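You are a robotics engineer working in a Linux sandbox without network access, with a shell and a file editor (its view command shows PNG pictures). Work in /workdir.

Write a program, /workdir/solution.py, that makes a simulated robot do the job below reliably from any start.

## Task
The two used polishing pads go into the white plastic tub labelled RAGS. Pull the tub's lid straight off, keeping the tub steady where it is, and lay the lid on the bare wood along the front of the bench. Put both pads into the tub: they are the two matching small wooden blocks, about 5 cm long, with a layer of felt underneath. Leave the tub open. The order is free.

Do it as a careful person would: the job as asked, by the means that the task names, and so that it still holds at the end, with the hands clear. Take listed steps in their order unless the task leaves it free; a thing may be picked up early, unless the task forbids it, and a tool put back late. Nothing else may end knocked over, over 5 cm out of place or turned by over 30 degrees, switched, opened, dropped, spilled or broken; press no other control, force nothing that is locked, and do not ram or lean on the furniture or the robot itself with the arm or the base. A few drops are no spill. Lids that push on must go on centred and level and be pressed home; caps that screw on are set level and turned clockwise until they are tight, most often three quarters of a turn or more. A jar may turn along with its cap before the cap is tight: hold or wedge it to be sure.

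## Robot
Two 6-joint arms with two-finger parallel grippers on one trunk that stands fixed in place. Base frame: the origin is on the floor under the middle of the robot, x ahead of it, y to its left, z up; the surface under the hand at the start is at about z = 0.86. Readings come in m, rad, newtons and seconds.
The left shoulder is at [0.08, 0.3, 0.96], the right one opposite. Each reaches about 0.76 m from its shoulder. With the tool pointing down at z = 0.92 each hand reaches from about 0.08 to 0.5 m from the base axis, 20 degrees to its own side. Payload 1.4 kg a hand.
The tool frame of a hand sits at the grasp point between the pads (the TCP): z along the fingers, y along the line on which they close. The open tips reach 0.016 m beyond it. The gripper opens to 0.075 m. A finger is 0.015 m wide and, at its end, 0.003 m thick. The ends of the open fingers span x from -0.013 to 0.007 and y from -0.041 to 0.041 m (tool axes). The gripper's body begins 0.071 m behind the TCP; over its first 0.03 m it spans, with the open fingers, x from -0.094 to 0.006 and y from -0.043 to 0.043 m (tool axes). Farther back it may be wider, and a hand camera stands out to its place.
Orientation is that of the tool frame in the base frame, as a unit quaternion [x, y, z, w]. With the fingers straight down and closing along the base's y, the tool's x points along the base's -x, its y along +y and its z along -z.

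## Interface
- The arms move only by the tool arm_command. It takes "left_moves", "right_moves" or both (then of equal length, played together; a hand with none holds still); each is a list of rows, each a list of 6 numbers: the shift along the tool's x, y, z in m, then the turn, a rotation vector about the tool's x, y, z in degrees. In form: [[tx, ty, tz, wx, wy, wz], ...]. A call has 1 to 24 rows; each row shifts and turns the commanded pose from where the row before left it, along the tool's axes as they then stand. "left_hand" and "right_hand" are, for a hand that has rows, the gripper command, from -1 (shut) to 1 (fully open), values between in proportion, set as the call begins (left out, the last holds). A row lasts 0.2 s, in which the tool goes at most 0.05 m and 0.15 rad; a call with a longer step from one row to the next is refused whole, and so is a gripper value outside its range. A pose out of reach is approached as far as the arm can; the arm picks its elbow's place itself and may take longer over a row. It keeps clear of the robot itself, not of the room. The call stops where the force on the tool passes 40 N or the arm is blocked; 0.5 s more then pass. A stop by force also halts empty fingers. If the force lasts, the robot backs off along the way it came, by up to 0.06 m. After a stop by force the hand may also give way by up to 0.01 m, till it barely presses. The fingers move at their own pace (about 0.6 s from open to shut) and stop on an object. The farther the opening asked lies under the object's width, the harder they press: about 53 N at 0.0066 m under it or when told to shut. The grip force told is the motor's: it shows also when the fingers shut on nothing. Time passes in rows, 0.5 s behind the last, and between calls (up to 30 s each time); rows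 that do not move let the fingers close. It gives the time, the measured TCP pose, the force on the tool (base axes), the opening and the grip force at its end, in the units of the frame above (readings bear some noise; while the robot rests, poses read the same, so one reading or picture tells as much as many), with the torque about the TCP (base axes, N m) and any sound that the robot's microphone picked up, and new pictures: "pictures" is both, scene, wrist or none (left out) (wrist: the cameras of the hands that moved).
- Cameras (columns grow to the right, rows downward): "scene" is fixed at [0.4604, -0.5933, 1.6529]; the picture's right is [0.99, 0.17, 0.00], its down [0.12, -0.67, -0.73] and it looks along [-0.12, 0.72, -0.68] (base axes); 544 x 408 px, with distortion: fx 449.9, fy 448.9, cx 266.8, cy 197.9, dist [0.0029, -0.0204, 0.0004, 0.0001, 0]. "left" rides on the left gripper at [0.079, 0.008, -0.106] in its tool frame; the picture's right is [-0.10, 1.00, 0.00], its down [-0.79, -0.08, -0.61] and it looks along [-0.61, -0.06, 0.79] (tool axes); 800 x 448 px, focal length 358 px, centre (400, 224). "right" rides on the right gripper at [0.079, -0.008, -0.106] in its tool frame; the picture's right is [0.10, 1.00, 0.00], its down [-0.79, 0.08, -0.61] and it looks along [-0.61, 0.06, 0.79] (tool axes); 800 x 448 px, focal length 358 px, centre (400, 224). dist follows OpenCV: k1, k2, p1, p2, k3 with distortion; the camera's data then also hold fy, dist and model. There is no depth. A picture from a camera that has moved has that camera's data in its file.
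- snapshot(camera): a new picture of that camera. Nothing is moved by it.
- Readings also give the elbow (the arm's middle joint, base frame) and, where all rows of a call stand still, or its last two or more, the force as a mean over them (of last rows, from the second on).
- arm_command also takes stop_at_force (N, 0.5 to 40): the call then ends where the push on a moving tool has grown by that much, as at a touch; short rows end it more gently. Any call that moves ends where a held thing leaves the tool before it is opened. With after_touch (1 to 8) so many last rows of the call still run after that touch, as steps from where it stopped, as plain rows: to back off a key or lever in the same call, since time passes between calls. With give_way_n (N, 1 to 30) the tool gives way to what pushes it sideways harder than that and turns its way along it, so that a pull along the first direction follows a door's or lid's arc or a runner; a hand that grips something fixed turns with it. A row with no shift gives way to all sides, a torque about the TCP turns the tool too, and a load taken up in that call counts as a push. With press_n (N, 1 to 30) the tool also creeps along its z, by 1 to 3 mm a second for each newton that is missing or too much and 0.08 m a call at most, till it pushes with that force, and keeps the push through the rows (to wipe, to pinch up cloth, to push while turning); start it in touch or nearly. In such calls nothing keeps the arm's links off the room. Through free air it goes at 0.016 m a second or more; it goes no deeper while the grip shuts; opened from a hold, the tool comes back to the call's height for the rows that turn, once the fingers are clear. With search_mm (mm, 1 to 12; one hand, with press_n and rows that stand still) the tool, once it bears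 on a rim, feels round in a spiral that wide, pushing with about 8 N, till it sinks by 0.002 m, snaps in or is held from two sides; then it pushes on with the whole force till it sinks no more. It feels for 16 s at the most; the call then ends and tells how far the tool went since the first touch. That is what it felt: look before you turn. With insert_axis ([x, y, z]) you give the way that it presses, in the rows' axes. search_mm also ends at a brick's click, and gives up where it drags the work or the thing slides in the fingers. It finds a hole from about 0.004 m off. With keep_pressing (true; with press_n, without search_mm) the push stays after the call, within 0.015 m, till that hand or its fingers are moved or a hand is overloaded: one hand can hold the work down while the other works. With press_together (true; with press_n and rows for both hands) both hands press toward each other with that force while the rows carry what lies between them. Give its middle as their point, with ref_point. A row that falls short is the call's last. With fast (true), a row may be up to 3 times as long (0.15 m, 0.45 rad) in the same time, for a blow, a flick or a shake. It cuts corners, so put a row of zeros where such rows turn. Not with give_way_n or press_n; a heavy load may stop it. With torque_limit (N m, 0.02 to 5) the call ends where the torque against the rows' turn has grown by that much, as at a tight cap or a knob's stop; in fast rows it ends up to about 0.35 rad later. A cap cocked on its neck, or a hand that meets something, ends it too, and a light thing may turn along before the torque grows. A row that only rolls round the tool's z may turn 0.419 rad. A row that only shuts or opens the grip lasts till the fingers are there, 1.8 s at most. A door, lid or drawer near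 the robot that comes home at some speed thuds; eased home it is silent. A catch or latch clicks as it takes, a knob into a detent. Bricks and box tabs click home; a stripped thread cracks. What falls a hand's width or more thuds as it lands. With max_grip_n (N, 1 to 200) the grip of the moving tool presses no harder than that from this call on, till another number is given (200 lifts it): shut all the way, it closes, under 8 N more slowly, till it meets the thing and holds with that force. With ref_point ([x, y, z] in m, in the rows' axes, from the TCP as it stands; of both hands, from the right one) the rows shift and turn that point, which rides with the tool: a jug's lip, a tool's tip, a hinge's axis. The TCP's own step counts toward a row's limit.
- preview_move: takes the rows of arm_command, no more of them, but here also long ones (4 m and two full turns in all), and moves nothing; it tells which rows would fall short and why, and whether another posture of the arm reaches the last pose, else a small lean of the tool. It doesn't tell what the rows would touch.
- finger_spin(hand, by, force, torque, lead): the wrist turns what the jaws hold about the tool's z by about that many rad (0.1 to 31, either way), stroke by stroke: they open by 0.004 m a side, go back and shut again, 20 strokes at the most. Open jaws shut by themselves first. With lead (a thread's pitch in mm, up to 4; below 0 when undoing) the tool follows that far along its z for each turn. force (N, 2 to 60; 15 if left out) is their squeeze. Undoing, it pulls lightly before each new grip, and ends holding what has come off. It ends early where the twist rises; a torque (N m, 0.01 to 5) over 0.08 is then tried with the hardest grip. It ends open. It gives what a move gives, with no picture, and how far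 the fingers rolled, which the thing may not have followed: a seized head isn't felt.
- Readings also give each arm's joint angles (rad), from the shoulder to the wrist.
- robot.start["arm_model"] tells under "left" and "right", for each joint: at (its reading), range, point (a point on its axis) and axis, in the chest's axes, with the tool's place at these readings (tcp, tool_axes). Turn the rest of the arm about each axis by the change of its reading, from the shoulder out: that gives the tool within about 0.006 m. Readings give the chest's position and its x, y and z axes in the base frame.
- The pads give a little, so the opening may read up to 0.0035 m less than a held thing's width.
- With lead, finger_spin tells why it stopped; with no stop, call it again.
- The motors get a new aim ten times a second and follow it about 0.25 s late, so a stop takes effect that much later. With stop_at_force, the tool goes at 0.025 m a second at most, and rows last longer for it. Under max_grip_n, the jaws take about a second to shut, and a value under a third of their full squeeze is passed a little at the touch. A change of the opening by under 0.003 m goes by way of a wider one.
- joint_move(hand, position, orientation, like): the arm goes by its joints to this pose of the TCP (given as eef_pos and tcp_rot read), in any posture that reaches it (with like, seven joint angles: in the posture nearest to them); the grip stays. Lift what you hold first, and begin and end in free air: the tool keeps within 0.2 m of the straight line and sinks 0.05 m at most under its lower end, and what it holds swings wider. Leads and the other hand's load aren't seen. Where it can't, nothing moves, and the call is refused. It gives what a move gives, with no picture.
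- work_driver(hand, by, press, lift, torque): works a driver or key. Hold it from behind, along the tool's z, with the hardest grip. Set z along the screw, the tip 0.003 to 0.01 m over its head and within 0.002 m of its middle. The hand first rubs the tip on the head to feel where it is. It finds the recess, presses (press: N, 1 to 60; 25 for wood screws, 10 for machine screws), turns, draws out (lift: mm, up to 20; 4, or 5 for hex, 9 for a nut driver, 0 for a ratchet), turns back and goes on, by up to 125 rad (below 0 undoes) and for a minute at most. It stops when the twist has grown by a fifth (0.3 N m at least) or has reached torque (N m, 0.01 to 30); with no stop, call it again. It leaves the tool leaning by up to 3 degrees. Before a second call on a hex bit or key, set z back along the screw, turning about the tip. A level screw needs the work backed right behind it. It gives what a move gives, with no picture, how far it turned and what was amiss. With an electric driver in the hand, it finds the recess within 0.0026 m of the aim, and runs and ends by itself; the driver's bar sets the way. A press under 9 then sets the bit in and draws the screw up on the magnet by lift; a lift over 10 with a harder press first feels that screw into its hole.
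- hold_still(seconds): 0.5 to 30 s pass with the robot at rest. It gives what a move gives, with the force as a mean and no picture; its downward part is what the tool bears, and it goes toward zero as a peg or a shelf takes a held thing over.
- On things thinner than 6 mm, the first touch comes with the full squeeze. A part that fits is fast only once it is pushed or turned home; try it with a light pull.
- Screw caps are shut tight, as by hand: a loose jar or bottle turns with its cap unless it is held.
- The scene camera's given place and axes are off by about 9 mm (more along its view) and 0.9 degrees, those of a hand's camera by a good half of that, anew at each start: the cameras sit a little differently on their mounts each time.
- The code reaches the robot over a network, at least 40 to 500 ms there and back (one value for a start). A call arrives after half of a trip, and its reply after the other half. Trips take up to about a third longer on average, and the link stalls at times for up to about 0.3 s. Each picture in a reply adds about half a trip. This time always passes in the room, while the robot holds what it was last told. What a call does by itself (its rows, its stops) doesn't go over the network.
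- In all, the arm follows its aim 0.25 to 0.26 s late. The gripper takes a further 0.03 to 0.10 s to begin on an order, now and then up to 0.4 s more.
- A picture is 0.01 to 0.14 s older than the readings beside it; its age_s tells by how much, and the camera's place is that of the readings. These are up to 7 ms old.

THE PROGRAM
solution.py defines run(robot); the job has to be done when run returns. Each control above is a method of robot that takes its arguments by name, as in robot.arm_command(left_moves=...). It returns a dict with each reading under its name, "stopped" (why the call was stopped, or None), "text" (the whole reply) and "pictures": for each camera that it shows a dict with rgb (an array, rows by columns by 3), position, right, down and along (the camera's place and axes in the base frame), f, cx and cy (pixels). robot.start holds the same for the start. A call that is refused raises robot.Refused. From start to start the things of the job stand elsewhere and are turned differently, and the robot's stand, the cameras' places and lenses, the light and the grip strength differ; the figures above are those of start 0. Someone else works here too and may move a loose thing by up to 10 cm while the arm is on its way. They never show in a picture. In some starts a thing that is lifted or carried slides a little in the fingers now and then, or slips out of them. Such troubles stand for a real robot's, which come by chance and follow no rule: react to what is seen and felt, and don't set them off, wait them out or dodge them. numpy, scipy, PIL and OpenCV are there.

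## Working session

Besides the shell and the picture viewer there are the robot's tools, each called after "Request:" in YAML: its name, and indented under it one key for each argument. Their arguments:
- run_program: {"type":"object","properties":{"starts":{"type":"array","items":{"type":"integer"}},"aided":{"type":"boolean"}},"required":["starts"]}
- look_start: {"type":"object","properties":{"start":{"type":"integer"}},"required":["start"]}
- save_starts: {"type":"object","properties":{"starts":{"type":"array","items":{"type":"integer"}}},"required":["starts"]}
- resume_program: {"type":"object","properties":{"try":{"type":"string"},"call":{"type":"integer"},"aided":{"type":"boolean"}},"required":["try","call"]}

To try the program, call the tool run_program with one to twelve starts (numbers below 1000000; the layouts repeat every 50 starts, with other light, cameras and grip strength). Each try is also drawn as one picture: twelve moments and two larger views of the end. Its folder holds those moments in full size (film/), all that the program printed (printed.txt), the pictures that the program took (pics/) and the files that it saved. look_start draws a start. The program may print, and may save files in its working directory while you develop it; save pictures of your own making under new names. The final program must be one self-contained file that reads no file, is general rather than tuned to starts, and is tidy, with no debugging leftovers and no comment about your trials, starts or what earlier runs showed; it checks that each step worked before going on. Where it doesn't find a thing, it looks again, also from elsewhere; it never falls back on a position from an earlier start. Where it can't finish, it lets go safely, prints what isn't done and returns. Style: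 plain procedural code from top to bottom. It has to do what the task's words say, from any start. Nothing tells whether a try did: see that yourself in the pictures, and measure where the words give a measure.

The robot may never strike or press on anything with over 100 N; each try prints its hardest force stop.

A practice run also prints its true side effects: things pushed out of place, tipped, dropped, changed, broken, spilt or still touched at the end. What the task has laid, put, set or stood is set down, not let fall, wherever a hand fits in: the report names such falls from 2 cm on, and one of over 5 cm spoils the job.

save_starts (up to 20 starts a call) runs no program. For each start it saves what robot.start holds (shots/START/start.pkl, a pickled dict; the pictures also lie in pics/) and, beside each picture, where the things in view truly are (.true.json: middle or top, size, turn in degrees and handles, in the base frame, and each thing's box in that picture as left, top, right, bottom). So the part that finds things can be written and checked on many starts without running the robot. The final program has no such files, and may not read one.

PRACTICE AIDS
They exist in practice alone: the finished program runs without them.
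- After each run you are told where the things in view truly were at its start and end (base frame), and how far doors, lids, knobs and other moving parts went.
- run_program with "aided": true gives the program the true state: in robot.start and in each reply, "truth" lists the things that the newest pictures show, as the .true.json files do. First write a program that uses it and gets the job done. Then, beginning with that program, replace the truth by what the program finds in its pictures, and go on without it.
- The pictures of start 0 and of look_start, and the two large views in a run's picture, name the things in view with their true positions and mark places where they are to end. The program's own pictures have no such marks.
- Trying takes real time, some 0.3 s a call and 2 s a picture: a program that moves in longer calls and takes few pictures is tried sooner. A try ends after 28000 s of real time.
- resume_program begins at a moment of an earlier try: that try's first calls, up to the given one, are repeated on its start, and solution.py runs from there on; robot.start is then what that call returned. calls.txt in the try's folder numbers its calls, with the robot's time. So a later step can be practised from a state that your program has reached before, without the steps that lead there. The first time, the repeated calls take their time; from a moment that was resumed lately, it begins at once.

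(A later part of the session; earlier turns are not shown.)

```bash
cd /workdir; cat src/d_plans* src/e_looks*
```

```text
# ---------------------------------------------------------------- planning

PRISING_HEIGHT = RIM - 0.0105
BACKING_HEIGHT = RIM - 0.02
BRACE_OPENING = 0.004
PRISING_TRIES = ((7, -0.06, 0.007), (7, -0.06, 0.002), (10, -0.06, -0.002), (10, -0.06, -0.006), (10, -0.11, 0),
                 (13, -0.03, 0))
SPREADS = (0.011, 0.015, 0.019)
STAND_OFF = 0.09
LID_DRAW = 0.022
DEEP_BITE = 0.02
FORK_OPENING = 0.03
GENTLE_GRIP = 10

Hold = namedtuple("Hold", "face R shift height")


def shortfall(value, wanted):
    """A cost that is zero from the wanted value up, and one where the value is zero."""
    return np.maximum(1 - value / wanted, 0) ** 2


def strain(s, hand, p, R, wanted):
    """Zero where the arm takes these true poses with the wanted slack, and growing as the slack runs out."""
    return shortfall(slack(arm_angles(hand, *as_read(s, hand, p, R))), wanted)


def repitched(hold, pitch):
    """The same hold with the fingers at another pitch."""
    R = hold.R
    return hold._replace(R=attitude(np.arctan2(R[1, 2], R[0, 2]), pitch, np.sign(R[2, 1]) * np.pi / 2))


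def wall(s, face):
    """Inward normal of one of the tub's four walls and its distance from the tub's middle."""
    return heading(s.tub[2] + face * np.pi / 2), TUB_HALF[face % 2]


def off_wall(s, hold, distance):
    """The tool's pose with the fingertips that far short of a wall, and the hold's shift to the left of its middle.

    From afar the tool stands a little aside, so that its camera sees more of the tub.
    """
    R = hold.R
    inward, half = wall(s, hold.face)
    left = np.cross(UP, inward)
    corners = (finger_points(BRACE_OPENING)[:4] - TIP) @ np.swapaxes(R, -1, -2)
    lead = (corners @ inward).max(-1, keepdims=True)
    weights = np.exp((corners @ inward - lead) / 0.001)
    offset = (corners @ left * weights).sum(-1, keepdims=True) / weights.sum(-1, keepdims=True)
    touch = on_bench(s.tub, hold.height - BENCH) + (hold.shift - offset) * left - (half + lead) * inward - R @ TIP
    way = (0.65 * R[..., 2] + 0.35 * inward) * [1, 1, 0]
    return touch - distance * way / (way @ inward)[..., None] + np.clip(distance - 0.02, 0, 0.04) * R[..., 0], R


def best_hold(s, hand, face, shift, prises):
    """The best way for a hand to press on a wall, with its cost."""
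    if prises:
        skew, pitch, roll = combinations(np.radians(np.arange(-30, 31, 5)), PRISING_TRIES[0][1], [1, -1])
        cost = (skew / 0.3) ** 2
    else:
        skew, pitch, roll = combinations(np.radians(np.arange(-78, 79, 6)), np.linspace(-0.1, 0.5, 7), [1, -1])
        cost = (skew / 1.15) ** 4 + 2 * pitch ** 2 + 9 * (skew * roll > 0.6) + 9 * (pitch > np.cos(skew))
    R = attitude(s.tub[2] + face * np.pi / 2 + skew, pitch, roll * np.pi / 2)
    hold = Hold(face, R, shift, PRISING_HEIGHT if prises else BACKING_HEIGHT)
    q, q_back = (arm_angles(hand, *off_wall(s, hold, distance)) for distance in (0, STAND_OFF))
    torques = joint_torques(hand, q, PRISING_TRIES[-1][0] * wall(s, face)[0])
    cost += 4 * shortfall(slack(q), 0.3) + 2 * shortfall(slack(q_back), 0.2)
    cost += 4 * shortfall(slack(q + torques / JOINT_STIFFNESS), 0.2)
    cost += 20 * np.maximum(np.abs(torques / JOINT_TORQUE).max(-1) - 0.7, 0) ** 2
    for angles in (q, q_back):
        centres, radii = arm_spheres(hand, angles, BRACE_OPENING)
        gap = np.minimum(room_gap(s, centres, radii).min(-1), tub_gap(s, centres, radii)[:, FINGER_POINTS:].min(-1))
        cost += 4 * shortfall(gap, 0.025)
    return cost.min(), hold._replace(R=R[cost.argmin()])


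def plan_brace(s):
    """Choose the hand that lifts the lid, its wall, and how both hands meet the tub."""
    plans = []
    for hand in SIDE:
        for face in range(4):
            for share in (-1, -0.5, 0, 0.5, 1):
                shift = share * (TUB_HALF[1 - face % 2] - 0.036)
                cost, hold = best_hold(s, hand, face, shift, True)
                back_cost, back_hold = best_hold(s, OTHER[hand], face + 2, -shift, False)
                cost += back_cost + 0.4 * share ** 2 + 0.7 * s.spent.count(hand)
                holds = {hand: hold, OTHER[hand]: back_hold}
                plans.append(SimpleNamespace(cost=cost, hand=hand, inward=wall(s, face)[0], holds=holds,
                                             yaw=s.tub[2], height_errors={}))
    return min(plans, key=lambda plan: plan.cost)


def other_pads(s, pad):
    return sorted(s.pads, key=lambda other: length((other - pad)[:2]))[1:]


def plan_grasp(s, hand, pad, like=None):
    """The best way for a hand to take a pad, much like an earlier grasp if one is given."""
    quarter, twist, pitch, short = combinations(
        range(4), np.linspace(-0.48, 0.48, 9), np.radians(np.arange(37, 106, 4)), [0, 0.012])
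    azimuth = pad[2] + quarter * np.pi / 2 + twist
    R = attitude(azimuth, pitch)
    p = on_bench(pad, 0.011) - R @ TIP + (0.008 * np.cos(pitch) - short)[:, None] * heading(azimuth)
    cost = quarter % 2 * (0.8 + 100 * short) + 60 * short + 12 * twist ** 2 + 2 * (pitch - 1.15) ** 2
    if like:
        cost += 100 * np.maximum(length(turn_vector(like.R.T @ R)) - 0.15, 0)
    from_edge = min(s.strip - 0.05 - pad[0], tub_gap(s, on_bench(pad), 0.07))
    lifted = p + [np.clip(from_edge, 0, 0.03), 0, 0.055]
    for position in (p, p - 0.06 * R[..., 2], lifted):
        centres, radii = arm_spheres(hand, arm_angles(hand, position, R), FULL_OPENING)
        cost += 4 * strain(s, hand, position, R, 0.25) + 3 * shortfall(tub_gap(s, centres, radii).min(-1), 0.04)
        cost += 3 * shortfall(room_gap(s, centres, radii)[:, 12:].min(-1), 0.02)
        cost += 2 * shortfall(pads_gap(other_pads(s, pad), centres, radii).min(-1), 0.015)
    i = cost.argmin()
    ends = on_bench(pad, PAD_SIZE[2] / 2) + np.outer([-0.011, 0.011], heading(pad[2]))
    return SimpleNamespace(cost=cost[i], hand=hand, p=p[i], R=R[i], lifted=lifted[i],
                           azimuth=azimuth[i], pitch=pitch[i], width=PAD_SIZE[1 - quarter[i] % 2],
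                           load=np.column_stack([(ends - p[i]) @ R[i], [0.024, 0.024]]))


def pad_view_pose(s, pad, grasp):
    """A pose near the grasp from which the hand's camera looks well down on the pad."""
    swing, steeper, lift, back = combinations(
        [-0.4, -0.2, 0, 0.2, 0.4], [-0.15, 0, 0.15, 0.3, 0.45], [-0.02, 0, 0.025], [0.09, 0.11, 0.13, 0.15])
    R = attitude(grasp.azimuth + swing, grasp.pitch + steeper)
    p = on_bench(pad, PAD_SIZE[2] / 2) - lift[:, None] * R[..., 0] - back[:, None] * R[..., 2]
    gaze = p + R @ s.mount[grasp.hand][0] - on_bench(pad)
    centres, radii = arm_spheres(grasp.hand, arm_angles(grasp.hand, p, R), FULL_OPENING)
    cost = swing ** 2 + steeper ** 2 + 5 * back + 3 * lift + 10 * shortfall(gaze[:, 2] / length(gaze), 0.65)
    cost += 4 * strain(s, grasp.hand, p, R, 0.2) + 3 * shortfall(tub_gap(s, centres, radii).min(-1), 0.05)
    cost += 3 * shortfall(room_gap(s, centres, radii).min(-1), 0.035)
    return p[cost.argmin()], R[cost.argmin()]


def tub_view_pose(s, hand, azimuth):
    """A pose over the bench from which the hand's camera sees the tub beside the fingers and what they hold."""
    back, pitch, swing, aside = combinations(
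        [0.12, 0.14, 0.17, 0.2], [0.5, 0.65, 0.8, 0.95], np.linspace(-1, 1, 9), [-1.2, -0.9, -0.6, 0.6, 0.9, 1.2])
    R = attitude(azimuth + swing + aside, pitch)
    p = on_bench(s.tub, TUB_HEIGHT + 0.04) - back[:, None] * heading(azimuth + swing)
    loops = np.vstack([rounded_loop(TUB_HALF, 0.018, height, (2, 2, 1))[0] for height in (0, TUB_HEIGHT)])
    eye, axes = s.mount[hand]
    seen = ((place(on_bench(s.tub), spin(2, s.tub[2]), loops) - p[:, None]) @ R - eye) @ axes
    across, down = np.abs(seen[..., 0] / seen[..., 2]), seen[..., 1] / seen[..., 2]
    missed = (across < 0.3 + 1.1 * np.maximum(down, 0)) | (across > 1) | (np.abs(down) > 0.55)
    centres, radii = arm_spheres(hand, arm_angles(hand, p, R), FULL_OPENING)
    cost = 6 * missed.mean(1) + 4 * strain(s, hand, p, R, 0.2) + 5 * back + (swing + aside) ** 2
    cost += 4 * shortfall(tub_gap(s, centres, radii).min(-1), 0.06)
    cost += 15 * np.maximum(s.strip - 0.07 - p[:, 0], 0)
    return p[cost.argmin()], R[cost.argmin()]


def plan_release(s, hand, load, width):
    """The best way to hold a pad inside the tub, as deep as the hand fits with room to spare."""
    bearing = np.arctan2(s.tub[1] - 0.3 * SIDE[hand], s.tub[0] - 0.06)
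    azimuth, pitch, roll, depth, short = combinations(
        bearing + np.linspace(-0.8, 0.8, 9), np.radians(np.arange(12, 70, 8)), np.linspace(-1.5, 1.5, 7),
        [-0.008, 0.002, 0.015, 0.03, 0.045], [0, 0.012])
    R = attitude(azimuth, pitch, roll)
    p = on_bench(s.tub, TUB_HEIGHT - depth) - R @ load[:, :3].mean(0) - short[:, None] * heading(azimuth)
    above = p + (depth + 0.055)[:, None] * UP
    cost = 0.3 * roll ** 2 - 12 * depth + 0.3 * (pitch - 0.9) ** 2
    cost += 3 * strain(s, hand, p, R, 0.25) + 3 * strain(s, hand, above, R, 0.25)
    centres, radii = arm_spheres(hand, arm_angles(hand, p, R), width + 0.008, load)
    cost += 8 * shortfall(tub_gap(s, centres, radii, hollow=True).min(-1), 0.018)
    cost += 3 * shortfall(room_gap(s, centres, radii).min(-1), 0.025)
    i = cost.argmin()
    return SimpleNamespace(cost=cost[i], p=p[i], R=R[i], above=above[i], azimuth=azimuth[i])


def lid_spheres(lid, p, R):
    """Spheres, in tool axes, that cover a lid at (x, y, yaw) on the tub when the tool holds it at this pose."""
    grid = np.column_stack(combinations(*np.outer(LID_HALF - 0.008, [-1, -0.5, 0, 0.5, 1]), 0))
    points = place(on_bench(lid, TUB_HEIGHT + LID_THICKNESS / 2), spin(2, lid[2]), grid)
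    return np.column_stack([(points - p) @ R, np.full(len(points), 0.008)])


def lay_poses(spots, level, half, shift):
    """Tool poses for laying the lid at spots (x, y, azimuth): its far edge down, its near edge down, the finger out.

    level is the tool's attitude when the lid is level and points along x; half is its half length that way.
    """
    ahead, left = heading(spots[..., 2]), heading(spots[..., 2] + np.pi / 2)
    far_edge = np.concatenate([spots[..., :2], 0 * spots[..., 2:] + BENCH], -1) + half * ahead + shift * left
    span = 2 * half - DEEP_BITE
    poses = []
    for pitch, back, height in ((0.5, span * np.cos(0.5), span * np.sin(0.5) + 0.006),
                                (0.5, 2 * half - 0.018, 0.014), (0.7, 2 * half + 0.008, 0.013)):
        R = spin(2, spots[..., 2]) @ spin(1, pitch) @ level
        poses.append((far_edge - back * ahead + height * UP - R @ TIP, R))
    return poses


def not_bare(s, points):
    """From 0 to 1: how unlike bare wood the latest views show these points of the bench."""
    doubt = np.full(points.shape[:-1], 0.03)
    for view in s.views:
        pixels = project(view, points)
        strange = sample(view.colour, pixels)[..., WARM] < 0.6 * wood_colour(s, view)[WARM]
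        doubt = np.where(in_sight(view, pixels), strange, doubt)
    return doubt


def plan_lay(s, hand, level, face, shift):
    """The nearest free place on the bare wood at which the hand can lay the lid: (x, y, azimuth)."""
    half = np.roll(LID_HALF, face)
    spots = np.column_stack(combinations(s.strip + np.array([-0.015, 0, 0.015]), np.arange(-0.6, 0.56, 0.02),
                                         np.linspace(-1.6, 1.6, 17)))
    outline = rounded_loop(half, 0.022, 0, (3, 3, 1))[0]
    footprint = place(np.column_stack([spots[:, :2], np.full(len(spots), BENCH)]), spin(2, spots[:, 2]), outline)
    cost = 3 * np.abs(spots[:, 1] - s.tub[1]) + 15 * np.abs(footprint[..., 0] - s.strip).max(1)
    cost += 10 * shortfall(pads_gap(s.pads, footprint, 0).min(1), 0.07)
    cost += 10 * shortfall(tub_gap(s, footprint, 0).min(1), 0.07)
    cost += 10 * not_bare(s, footprint + 0.3 * (footprint - footprint.mean(1, keepdims=True))).mean(1)
    for p, R in lay_poses(spots, level, half[0], shift):
        q = arm_angles(hand, p, R)
        centres, radii = arm_spheres(hand, q, FORK_OPENING)
        cost += 4 * shortfall(slack(q), 0.25) + 5 * shortfall(tub_gap(s, centres, radii).min(-1), 0.06)
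        cost += 5 * shortfall(pads_gap(s.pads, centres, radii).min(-1), 0.04)
        cost += 3 * shortfall(room_gap(s, centres, radii)[:, FINGER_POINTS:].min(-1), 0.015)
    return spots[cost.argmin()]


# ---------------------------------------------------------------- looking


def find_mount(s, hand):
    """The pose of a hand's camera in tool axes, from where it sees its own fingers."""
    view = make_view(s.robot.start["pictures"][hand])
    p, R = tool_pose(s, hand)
    camera = (view.camera[0] - p) @ R, R.T @ view.camera[1]
    points, directions = finger_edges(opening_of(s, hand))
    pixels, normals = edge_pixels(view, points, directions, camera)
    strength = cv2.GaussianBlur(edge_profiles(view, pixels, normals, 50)[1], (9, 1), 2)
    shifts = np.column_stack(combinations(*[np.linspace(-0.015, 0.015, 41)] * 3))
    offsets = shifts @ edge_jacobian(view, points, normals, camera)[:, 3:].T
    columns = np.clip(np.round(2 * (offsets + 50)), 0, strength.shape[1] - 1).astype(int)
    step = np.r_[0, 0, 0, shifts[strength[np.arange(len(points)), columns].mean(1).argmax()]]
    step = fit_camera(view, lambda eye: (points, directions), camera, step, (4, 3, 2, 2), (0.028, 0.02))[1]
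    return nudged(camera, step)


def hand_camera(s, hand, p, R):
    return p + R @ s.mount[hand][0], R @ s.mount[hand][1]


def take_view(s, camera, target=None):
    """A new view from a camera, with the parts of the robot marked that may cover the target."""
    view = make_view(listen(s, s.robot.snapshot(camera=camera))["pictures"][camera])
    if camera in SIDE:
        view.camera = hand_camera(s, camera, *tool_pose(s, camera))
    else:
        view.camera = view.camera[0] + s.scene_shift, view.camera[1]
    hide_robot(s, view, camera, 2 if target is None else (target - view.camera[0]) @ view.camera[1][:, 2])
    if camera in SIDE:
        view.camera = hand_camera(s, camera, *true_pose(s, camera))
    return view


def sight(s, hand, view, edges, guesses, reach=0.02, shifts=0, again=False):
    """The likeliest fit of an outline in a hand's view: its score and the tool's pose in the thing's axes.

    One view may suit several fits. Looking again from close by, a fit counts with its like in the view before.
    """
    eye, axes = s.mount[hand]
    maps = edge_maps(view, 3)
    fits = []
    for guess in guesses:
        camera = camera_at(view, guess)
        rough = rough_fits(view, maps, edges, camera, reach, 3, [-0.08, -0.03, 0.03, 0.08], shifts)
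        for _, step in sorted(rough, key=lambda fit: -fit[0])[:max(4, 12 // len(guesses))]:
            score, step = fit_camera(view, edges, camera, step, (7, 5, 4, 3, 2, 2), (0.07, 0.025))
            fits.append((score, nudged(camera, step)))
    merits = np.array([score for score, _ in fits])
    offsets = np.array([t for _, (t, _) in fits]) - camera_at(view, np.mean(guesses, 0))[0]
    if again:
        earlier_merits, earlier_offsets = s.rival_fits[hand]
        merits += (earlier_merits - 6 * length(offsets[:, None] - earlier_offsets)).max(1)
    else:
        merits -= length(offsets)
    s.rival_fits[hand] = merits, offsets - offsets[merits.argmax()]
    score, (t, R) = fits[merits.argmax()]
    return score, (t - R @ axes.T @ eye, R @ axes.T)


def seen_place(s, hand, relative):
    """The (x, y, yaw) of a thing, from the tool's pose in its axes and the arm's readings."""
    p, R = tool_pose(s, hand)
    M = R @ relative[1].T
    yaw = np.arctan2(M[1, 0] - M[0, 1], M[0, 0] + M[1, 1])
    return np.r_[(p - spin(2, yaw) @ relative[0])[:2], yaw]


def note_error(s, hand, thing, relative):
    """Remember how far a hand truly is from its readings, given its pose in a thing's axes."""
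    p, R = tool_pose(s, hand)
    s.error[hand] = on_bench(thing) + spin(2, thing[2]) @ relative[0] - p, spin(2, thing[2]) @ relative[1] @ R.T


def nearby(thing, span):
    offsets = np.linspace(-span, span, 2 * round(span / 0.018) + 1)
    return thing + np.column_stack(combinations(offsets, offsets, 0))


def sight_tub(s, hands, edges, span, least=TUB_SCORE, again=False):
    """Find the tub with the hands' cameras within span of where it is expected; returns how far off it was."""
    relatives = {}
    for hand in hands:
        view = take_view(s, hand, on_bench(s.tub, TUB_HEIGHT))
        score, relatives[hand] = sight(s, hand, view, edges, nearby(s.tub, span), 0.028, again=again)
        if score < least:
            raise Setback(f"the {hand} camera does not show the tub where it was expected")
    offsets = np.array([seen_place(s, hand, relatives[hand]) for hand in hands]) - s.tub
    offsets[:, 2] = wrap(offsets[:, 2])
    if length(np.ptp(offsets[:, :2], axis=0)) > 0.05 or np.abs(offsets[:, 2]).max() > 0.25:
        raise Setback("the cameras disagree on where the tub stands")
    offset = offsets.mean(0) * [1, 1, 0] * (not again)
    s.tub = s.tub + offset
    for hand in hands:
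        note_error(s, hand, s.tub, relatives[hand])
    return offset


def sight_brim(s, hand):
    """Correct a hand's height by the lid's brim beside its fingertips: by its lower, chamfered and upper edges."""
    view = take_view(s, hand, on_bench(s.tub, TUB_HEIGHT))
    camera = camera_at(view, s.tub)
    points, normals = rounded_loop(LID_HALF, 0.022, TUB_HEIGHT, (42, 27, 10))
    tool = (true_pose(s, hand)[0] - on_bench(s.tub)) @ spin(2, s.tub[2])
    near = (((camera[0] - points) * normals).sum(1) > 0.3 * length(camera[0] - points)) & (length(points - tool) < 0.07)
    rises = np.arange(-40, 55) * 0.0005
    pixels, across = edge_pixels(view, points[near] + rises[:, None, None] * UP, np.cross(UP, normals[near]), camera)
    seen = in_sight(view, pixels)
    strength = edge_strength(sample(view.gx, pixels), sample(view.gy, pixels), across[..., :1], across[..., 1:])
    support = (strength * seen).sum(1) / (seen.sum(1) + 4)
    votes = (support[:-14] + support[10:-4] + support[14:]) / 3
    if votes.max() > BRIM_SCORE:
        s.error[hand][0][2] -= rises[votes.argmax()]


def tub_came_along(s, hand):
    """Whether the camera of the hand that has lifted the lid shows the tub still right under it."""
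    view = take_view(s, hand, on_bench(s.tub, TUB_HEIGHT))
    score, (p, _) = sight(s, hand, view, open_tub_edges, nearby(s.tub, 0.018), 0.028)
    return score > TUB_SCORE and p[2] < TUB_HEIGHT + 0.012


def sight_pad(s, hand, pad, span):
    """Find a pad with a hand's camera within span of where it is expected; returns its (x, y, yaw)."""
    view = take_view(s, hand, on_bench(pad))
    guesses = [pad]
    if span:
        around = np.arange(-span, span, 0.003)
        guesses = find_pads(s, view, bench_grid(pad[0] + around, pad[1] + around), PAD_SCORE)[:1]
    if guesses:
        score, relative = sight(s, hand, view, pad_edges, guesses, 0.012, np.linspace(-0.03, 0.03, 7))
        if score > PAD_SCORE:
            pad = seen_place(s, hand, relative)
            note_error(s, hand, pad, relative)
            return pad
    raise Setback(f"the {hand} camera does not show the pad where it was expected")


def strip_grid(s, step):
    return bench_grid(s.strip + np.arange(-0.14, 0.17, step), np.arange(-0.7, 0.6, step))


def find_tub(s, view):
    """Note where a view shows the bare wood and the tub; tells whether it shows both."""
    s.strip = s.strip or find_strip(view)
    if s.strip is None:
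        return False
    outlines = [shut_tub_edges] * (not s.lid_off) + [open_tub_edges] * s.lid_loose
    fits = [(*fit, edges) for edges in outlines for fit in search(view, edges, strip_grid(s, 0.01), TUB_HEIGHT, 8)]
    fits = [fit for fit in fits if fit[0] > TUB_SCORE]
    if fits:
        _, tub, s.tub_edges = max(fits, key=lambda fit: fit[0])
        if s.tub is not None:
            tub[2] = s.tub[2] + wrap(tub[2] - s.tub[2], np.pi)
        s.tub = tub
        hide_tub(view, tub)
        s.views = [view]
    return bool(fits)


def find_lid(s, view):
    """Note where a view shows the lid lying on the bench, if it does."""
    if s.lid_loose and s.lid is None:
        places = strip_grid(s, 0.01)
        fits = search(view, lid_edges, places[lidlike(view, wood_colour(s, view), places)], LID_THICKNESS)
        if fits and fits[0][0] > LID_SCORE:
            s.lid, s.lid_off = fits[0][1], True


def shift_scene(s, offset):
    """Correct the scene camera, and the places that rest on it, by an offset that a hand's camera has measured."""
    s.scene_shift = s.scene_shift + offset
    for view in s.views:
        view.camera = view.camera[0] + offset, view.camera[1]
    s.strip += offset[0]
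    s.pads = [pad + offset for pad in s.pads]


def overlook(s, hand, aside):
    """A view of the bare wood from a hand's camera, set right by the tub where that shows in it."""
    forget_error(s, hand)
    p = np.array([max((s.strip or 0) - 0.22, 0.24), aside, 1.08])
    travel(s, hand, p, attitude(0.5 * np.arctan2(aside - 0.3 * SIDE[hand], 0.3), 1.05), rest=2,
           openings={hand: BRACE_OPENING})
    view = take_view(s, hand)
    if s.tub is not None:
        score, relative = sight(s, hand, view, s.tub_edges, nearby(s.tub, 0.04), 0.06)
        if score > TUB_SCORE:
            if not s.scene_shift.any():  # from afar, neither camera deserves more trust than the other
                shift_scene(s, (seen_place(s, hand, relative) - s.tub) * [0.5, 0.5, 0])
                s.tub = s.tub + s.scene_shift
            note_error(s, hand, s.tub, relative)
            view.camera = hand_camera(s, hand, *true_pose(s, hand))
            hide_tub(view, s.tub)
    return view


def overlooks(s):
    """Views of the bare wood from one place after the other, for as long as more are asked for."""
    for hand, asides in (("right", (-0.18, -0.34)), ("left", (0.12, 0.36))):
        if not len(s.load[hand]):
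            for aside in asides:
                yield overlook(s, hand, aside)
            park(s, hand)


def look_for_tub(s):
    """Draw the empty hands back and find the tub, with the hands' cameras if the scene camera doesn't show it."""
    for hand in SIDE:
        back_off(s, hand)
    for hand in SIDE:
        if not len(s.load[hand]):
            park(s, hand)
    scene = take_view(s, "scene")
    if find_tub(s, scene):
        return
    if s.lid_loose and not s.lid_off:  # a lid that lies askew spoils the outline; the hands look before they touch
        hide_tub(scene, s.tub)
        s.views = [scene]
    elif not any(find_tub(s, view) for view in overlooks(s)):
        raise Setback("the tub is not to be seen")


def look_over_bench(s):
    """Note where the pads and the loose lid lie on the bench, from more places till all have been seen."""
    first, pads = s.views[0], []
    find_lid(s, first)
    for view in chain(overlooks(s), [first]):
        places = strip_grid(s, 0.005)
        if view is not first:
            s.views.append(view)
            find_lid(s, view)
            places = places[length(places - view.camera[0]) < 0.6]
        for pad in find_pads(s, view, places, PAD_SCORE + 0.05):
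            if all(length((pad - other)[:2]) > 0.04 for other in pads):
                pads.append(pad)
        s.pads = sorted(pads, key=lambda pad: missed_at(s, pad))
        if sum(missed_at(s, pad) < 2 for pad in pads) + s.stowed >= 2 and (s.lid is not None or not s.lid_loose):
            break


def missed_at(s, thing):
    """How often a thing has been sought in vain at this place."""
    return sum(length((thing - miss)[:2]) < 0.035 for miss in s.misses)
```

```bash
cd /workdir; cat src/f_job*
```

```text
# ---------------------------------------------------------------- the lid


def let_go(s, hand, opening):
    """Open the fingers; if they are empty they stay shut, so as not to catch on anything."""
    s.held, s.load[hand] = None, ()
    if opening_of(s, hand) > EMPTY_OPENING:
        set_grip(s, hand, opening)


def take_hold(s, hand, name, width, open_to, force=FULL_GRIP):
    """Shut the fingers on a thing of that width; anything else is let go again."""
    set_grip(s, hand, 0, force=force)
    if abs(opening_of(s, hand) + 0.001 - width) > 0.003 + 0.06 * width:
        let_go(s, hand, open_to)
        raise Setback(f"the {hand} hand did not get hold of the {name}")
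    s.held = SimpleNamespace(hand=hand, name=name, width=width, taken_at=true_pose(s, hand))


def check_hold(s):
    """Make sure that the held thing is still between the fingers."""
    held = s.held
    if opening_of(s, held.hand) < EMPTY_OPENING:
        s.held, s.load[held.hand] = None, ()
        raise Setback(f"the {held.name} has slipped out of the {held.hand} hand")


def brace_tub(s, plan):
    """Bring both hands up to opposite walls and let their cameras measure where they stand."""
    for hand, hold in plan.holds.items():
        forget_error(s, hand)
        travel(s, hand, *off_wall(s, hold, STAND_OFF), rest=2, openings={hand: BRACE_OPENING})
    edges, least = (open_tub_edges, ASKEW_SCORE) if s.lid_loose else (shut_tub_edges, TUB_SCORE)
    expected = s.tub
    offset = sight_tub(s, SIDE, edges, 0.054, least)
    if length(offset) > 0.045 and not missed_at(s, expected):
        s.misses.append(expected)  # if the scene camera shows it there once more, that camera is off
        raise Setback("the tub is not where it was expected")
    shift_scene(s, offset)
    settle(s, {hand: off_wall(s, hold, 0.06) for hand, hold in plan.holds.items()}, tries=2)
    sight_tub(s, SIDE, edges, 0.018, least, again=True)
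    if not s.lid_loose:
        settle(s, {plan.hand: off_wall(s, plan.holds[plan.hand], 0.016)}, tries=2)
        sight_brim(s, plan.hand)
    for hand, (shift, _) in s.error.items():  # a loose lid can pass for the rim, so the heights seen first are kept
        shift[2] = plan.height_errors.setdefault(hand, shift[2])


def squeeze(s, plan, rests, force):
    """Press the tub between the hands, and a little down onto the bench; both must stay where they are."""
    press(s, rests, {plan.hand: force * plan.inward, OTHER[plan.hand]: -force * (plan.inward + 0.25 * UP)})
    if max(length(tool_pose(s, hand)[0] - arm_pose(hand, q)[0]) for hand, q in rests.items()) > 0.012:
        raise Setback("the fingers are sliding on the tub's walls")


def feel_wall(s, hand, face):
    """Correct where a hand is taken to be by the wall that its fingertips touch."""
    inward, half = wall(s, face)
    tips = place(*true_pose(s, hand), finger_points(opening_of(s, hand))[:4])
    shift, twist = s.error[hand]
    s.error[hand] = shift - (half + ((tips - on_bench(s.tub)) @ inward).max()) * inward, twist


def spread_fingers(s, plan):
    """Spread the prising fingers step by step till the lid pops, which also tells how high they truly are."""
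    hand = plan.hand
    for opening in SPREADS:
        set_grip(s, hand, opening, rest=1)
        if s.lid_loose:
            top = true_pose(s, hand)[0][2] + opening_of(s, hand) / 2 + FINGERTIP
            plan.height_errors[hand] += np.clip(top, RIM - 0.001, RIM + 0.005) - top
            s.error[hand][0][2] = plan.height_errors[hand]
            return


def loosen_lid(s, plan):
    """Steady the tub between the hands and spread one pair of fingers under the brim till the lid pops.

    These fingers point a little upward, so that the lower one holds the wall down while the upper one lifts.
    They begin low, since a finger that met the lid's edge would push it flush and leave no brim to lift.
    """
    holds = dict(plan.holds)
    for force, pitch, lower in PRISING_TRIES:
        holds[plan.hand] = repitched(plan.holds[plan.hand], pitch)._replace(height=PRISING_HEIGHT - lower)
        for distance, tries, near in ((0.009, 3, 0.0015), (0, 2, 0.0025)):
            settle(s, {hand: off_wall(s, hold, distance) for hand, hold in holds.items()}, tries=tries, near=near)
        rests = {hand: posture(s, hand) for hand in SIDE}
        try:
            squeeze(s, plan, rests, 4)
            if not s.lid_loose:
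                squeeze(s, plan, rests, force)
                spread_fingers(s, plan)
            if s.lid_loose:  # a lid that is only just out of its seat snaps back
                set_grip(s, plan.hand, opening_of(s, plan.hand) + 0.007, rest=1)
            squeeze(s, plan, rests, 2)
            for hand, hold in holds.items():
                feel_wall(s, hand, hold.face)
        finally:
            press(s, rests, {hand: np.zeros(3) for hand in SIDE})
        if s.lid_loose:
            return
        shift_hand(s, plan.hand, -0.008 * plan.inward, rest=0)
        set_grip(s, plan.hand, BRACE_OPENING, rest=1)
    raise Setback("the lid has not come loose")


def push_lid_back(s, plan):
    """Slide a lid that lies askew on the tub toward the hand that is to take it, till its far edge is flush.

    That hand still steadies the tub. The other comes out from under the lid and pushes till it bears on the wall.
    """
    hand = OTHER[plan.hand]
    p, R = off_wall(s, plan.holds[hand], 0)
    rise = RIM + 0.002 - BACKING_HEIGHT
    for out, up in ((0.06, 0), (0.06, rise), (0.01, rise), (-0.005, rise), (0.06, rise), (0.06, 0), (0.008, 0), (0, 0)):
        settle(s, {hand: (p + out * plan.inward + up * UP, R)}, tries=2, near=0.0025)


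def fork_lid(s, plan, distances, rise=0.0):
    """Bring the level, open fingers round the lid's edge, by these distances from the wall; returns their hold."""
    hand = plan.hand
    hold = repitched(plan.holds[hand], 0)._replace(height=RIM + LID_THICKNESS / 2 + rise)
    glide(s, {hand: aim_at(s, hand, *off_wall(s, hold, distances[0]))}, openings={hand: FORK_OPENING})
    for distance in distances[1:]:
        settle(s, {hand: off_wall(s, hold, distance)}, tries=2)
    return hold


def lid_juts_out(s, plan):
    """Feel whether a lid that has fallen back onto the tub juts out far enough for a deep grip."""
    fork_lid(s, plan, (0.055, 0.04, 0.015))
    set_grip(s, plan.hand, 0, force=GENTLE_GRIP)
    felt = opening_of(s, plan.hand) > EMPTY_OPENING
    set_grip(s, plan.hand, FORK_OPENING)
    return felt


def draw_lid(s, plan):
    """Raise the lid a little by its narrow brim and rest it on the rim nearer to the hand, for a deeper grip."""
    other = OTHER[plan.hand]
    settle(s, {other: off_wall(s, plan.holds[other], 0.007)}, tries=2)  # a wedged tub would cling to the lower finger
    fork_lid(s, plan, (0.02, 0.01, -0.0025), rise=0.003)  # the prised edge stands a little proud
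    take_hold(s, plan.hand, "lid", LID_THICKNESS, FORK_OPENING, GENTLE_GRIP)
    p, R = s.held.taken_at
    try:
        for draw, rise in ((0, 0.011), (LID_DRAW, 0.006)):
            if not s.lid_loose:
                raise Setback("the lid has snapped shut again")
            settle(s, {plan.hand: (p - draw * plan.inward + rise * UP, R)}, 0.005, tries=2, near=0.003)
            check_hold(s)
    finally:
        let_go(s, plan.hand, FORK_OPENING)


def lift_lid(s, plan):
    """Pull the lid straight up and take the steadying hand away; the lid goes back down if the tub comes with it."""
    hand, other = plan.hand, OTHER[plan.hand]
    hold = fork_lid(s, plan, (0.02, 0.014, 0.0045))
    take_hold(s, hand, "lid", LID_THICKNESS, FORK_OPENING)
    p, R = s.held.taken_at
    s.load[hand] = lid_spheres(s.tub - LID_DRAW * plan.inward, p, R)
    s.lid_grip = spin(2, -s.tub[2] - hold.face * np.pi / 2) @ hold.R, hold.face, hold.shift
    settle(s, {hand: (p + 0.04 * UP, R)}, tries=2, near=0.007)
    check_hold(s)
    if tub_came_along(s, hand):
        s.lid_loose = False
        settle(s, {hand: (p, R)}, tries=2)
        let_go(s, hand, FORK_OPENING)
        raise Setback("the lid has snapped shut again")
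    settle(s, {other: off_wall(s, plan.holds[other], 0.06)}, tries=1)


def lay_lid(s):
    """Carry the lid to the bare wood, set its far edge down, lower its near edge and slip the finger out."""
    hand = s.held.hand
    park(s, OTHER[hand])
    level, face, shift = s.lid_grip
    spot = plan_lay(s, hand, level, face, shift)
    far_down, near_down, finger_out = lay_poses(spot, level, LID_HALF[face % 2], shift)
    forget_error(s, hand)
    travel(s, hand, far_down[0] + 0.035 * UP, far_down[1], step=0.025)
    check_hold(s)
    s.lid_off = True
    settle(s, {hand: (far_down[0] - 0.005 * UP, far_down[1])}, tries=1)
    let_go(s, hand, FORK_OPENING)
    for p, R in (near_down, finger_out, (finger_out[0] - 0.05 * finger_out[1][:, 2], finger_out[1])):
        glide(s, {hand: aim_at(s, hand, p, R)}, 0.008)


def take_off_lid(s):
    """Loosen the lid, lift it and lay it down; one that falls back onto the tub is pushed straight and taken again."""
    askew = s.lid_loose
    if not (askew and s.brace) or abs(wrap(s.tub[2] - s.brace.yaw)) > 0.15:
        s.brace = plan_brace(s)
    plan, hand = s.brace, s.brace.hand
    s.spent.append(hand)
    brace_tub(s, plan)
    for last_try in (False, True):
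        loosen_lid(s, plan)
        set_grip(s, hand, BRACE_OPENING, rest=1)
        if askew:
            push_lid_back(s, plan)
        shift_hand(s, hand, -(0.05 if askew else 0.02) * plan.inward, 0.007, rest=0)
        try:
            if not (askew and lid_juts_out(s, plan)):
                draw_lid(s, plan)
            lift_lid(s, plan)
            break
        except Setback as trouble:
            if last_try or opening_of(s, hand) > EMPTY_OPENING:
                raise
            print(f"Setback: {trouble}.")
        askew, s.held, s.load[hand] = True, None, ()
        shift_hand(s, hand, -0.05 * plan.inward, rest=0, openings={hand: BRACE_OPENING})
        settle(s, {hand: off_wall(s, plan.holds[hand], 0.06)}, tries=2)
    lay_lid(s)


# ---------------------------------------------------------------- the pads


def pick_pad(s, pad):
    """Take a pad with the hand that can best bring it to the tub."""
    grasps = [plan_grasp(s, hand, pad) for hand in SIDE]
    grasp = min(grasps, key=lambda g: g.cost + plan_release(s, g.hand, g.load, g.width).cost)
    hand = grasp.hand
    park(s, OTHER[hand])
    s.misses.append(pad)
    forget_error(s, hand)
    for _ in range(3):
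        travel(s, hand, *pad_view_pose(s, pad, grasp), rest=2, openings={hand: FULL_OPENING})
        expected, earlier = pad, grasp
        pad = sight_pad(s, hand, pad, 0.07)
        grasp = plan_grasp(s, hand, pad)
        if length((pad - expected)[:2]) < 0.045 and length(turn_vector(grasp.R.T @ earlier.R)) < 0.5:
            break
    settle(s, {hand: (grasp.p - 0.05 * grasp.R[:, 2], grasp.R)}, 0.015, tries=2, near=0.005)
    pad = sight_pad(s, hand, pad, 0)
    grasp = plan_grasp(s, hand, pad, grasp)
    s.pads = other_pads(s, pad)
    settle(s, {hand: (grasp.p - 0.035 * grasp.R[:, 2], grasp.R)}, tries=1, near=0.003)
    settle(s, {hand: (grasp.p, grasp.R)}, tries=2, near=0.003)
    take_hold(s, hand, "pad", grasp.width, FULL_OPENING)
    s.load[hand] = grasp.load
    s.misses.pop()
    glide(s, {hand: aim_at(s, hand, grasp.lifted, grasp.R)}, 0.015)
    check_hold(s)


def stow_pad(s):
    """Lower the held pad into the tub as far as the hand fits, and let go."""
    hand, width = s.held.hand, s.held.width
    forget_error(s, hand)
    release = plan_release(s, hand, s.load[hand], width)
    travel(s, hand, *tub_view_pose(s, hand, release.azimuth), rest=2)
    check_hold(s)
    sight_tub(s, [hand], open_tub_edges, 0.036)
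    release = plan_release(s, hand, s.load[hand], width)
    travel(s, hand, release.above, release.R, step=0.02)
    settle(s, {hand: (release.above, release.R)}, tries=2, near=0.003)
    check_hold(s)
    settle(s, {hand: (release.p, release.R)}, tries=1)
    check_hold(s)
    miss = true_pose(s, hand)[0] - release.p
    if length(miss[:2]) > 0.012 or miss[2] > 0.015:
        raise Setback("the pad did not get into the tub's mouth")
    s.stowed += 1
    let_go(s, hand, width + 0.012)
    glide(s, {hand: aim_at(s, hand, release.above, release.R)}, 0.015)


# ---------------------------------------------------------------- the job


def wake(robot):
    """The state of the job as it begins."""
    s = SimpleNamespace(robot=robot, reading=robot.start, adrift=set(), held=None,
                        views=[], rival_fits={}, scene_shift=np.zeros(3), strip=None, tub=None, tub_edges=None,
                        brace=None, spent=[], lid=None, lid_grip=None, lid_loose=False, lid_off=False,
                        pads=[], misses=[], stowed=0)
    s.aim = {hand: tool_pose(s, hand) for hand in SIDE}
    s.error = {hand: (np.zeros(3), np.eye(3)) for hand in SIDE}
    s.sag = {hand: np.zeros(6) for hand in SIDE}
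    s.load = {hand: () for hand in SIDE}
    s.mount = {hand: find_mount(s, hand) for hand in SIDE}
    return s


def work_on(s):
    """Look at how things stand and do the next part of the job; tells whether there was one."""
    if s.held:
        set_grip(s, s.held.hand, 0)
        check_hold(s)
    look_for_tub(s)
    if s.held:
        (lay_lid if s.held.name == "lid" else stow_pad)(s)
        return True
    look_over_bench(s)
    if any(pad[0] < s.strip + STRIP_DEPTH / 2 and not missed_at(s, pad) for pad in s.pads):
        s.stowed = min(s.stowed, 1)
    if not s.lid_off:
        take_off_lid(s)
    elif s.pads and s.stowed < 2:
        pick_pad(s, s.pads[0])
        stow_pad(s)
    else:
        return False
    return True


def put_back(s):
    """Set the held thing down where it was taken, or failing that leave it low over the bench."""
    hand, (p, R) = s.held.hand, s.held.taken_at
    with suppress(Setback):
        back_off(s, hand)
        travel(s, hand, p + 0.04 * UP, R, step=0.02)
        glide(s, {hand: aim_at(s, hand, p + 0.003 * UP, R)})
    let_go(s, hand, s.held.width + 0.02)


def run(robot):
    """Do the job part by part, looking anew after each setback, and end with the hands drawn back."""
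    s = wake(robot)
    find_tub(s, take_view(s, "scene"))
    with suppress(Setback):
        glide(s, {hand: (s.aim[hand][0] + 0.025 * UP, s.aim[hand][1]) for hand in SIDE}, rest=0)
    troubles = []
    for _ in range(20):
        try:
            if not work_on(s):
                break
        except Setback as trouble:
            print(f"Setback: {trouble}.")
            troubles.append(str(trouble))
            if troubles.count(str(trouble)) > 3:
                break
    if s.held:
        with suppress(Setback):
            put_back(s)
    for hand in SIDE:
        with suppress(Setback):
            park(s, hand)
    if not s.lid_off:
        print("Not done: the lid has not been taken off and laid down.")
    elif s.lid is None or abs(s.lid[0] - s.strip) > STRIP_DEPTH / 2 - LID_HALF[1]:
        print("Not done for certain: the lid is off, but it has not been seen lying wholly on the bare wood.")
    if s.stowed < 2:
        print(f"Not done: only {s.stowed} of the two pads are known to be in the tub.")
```

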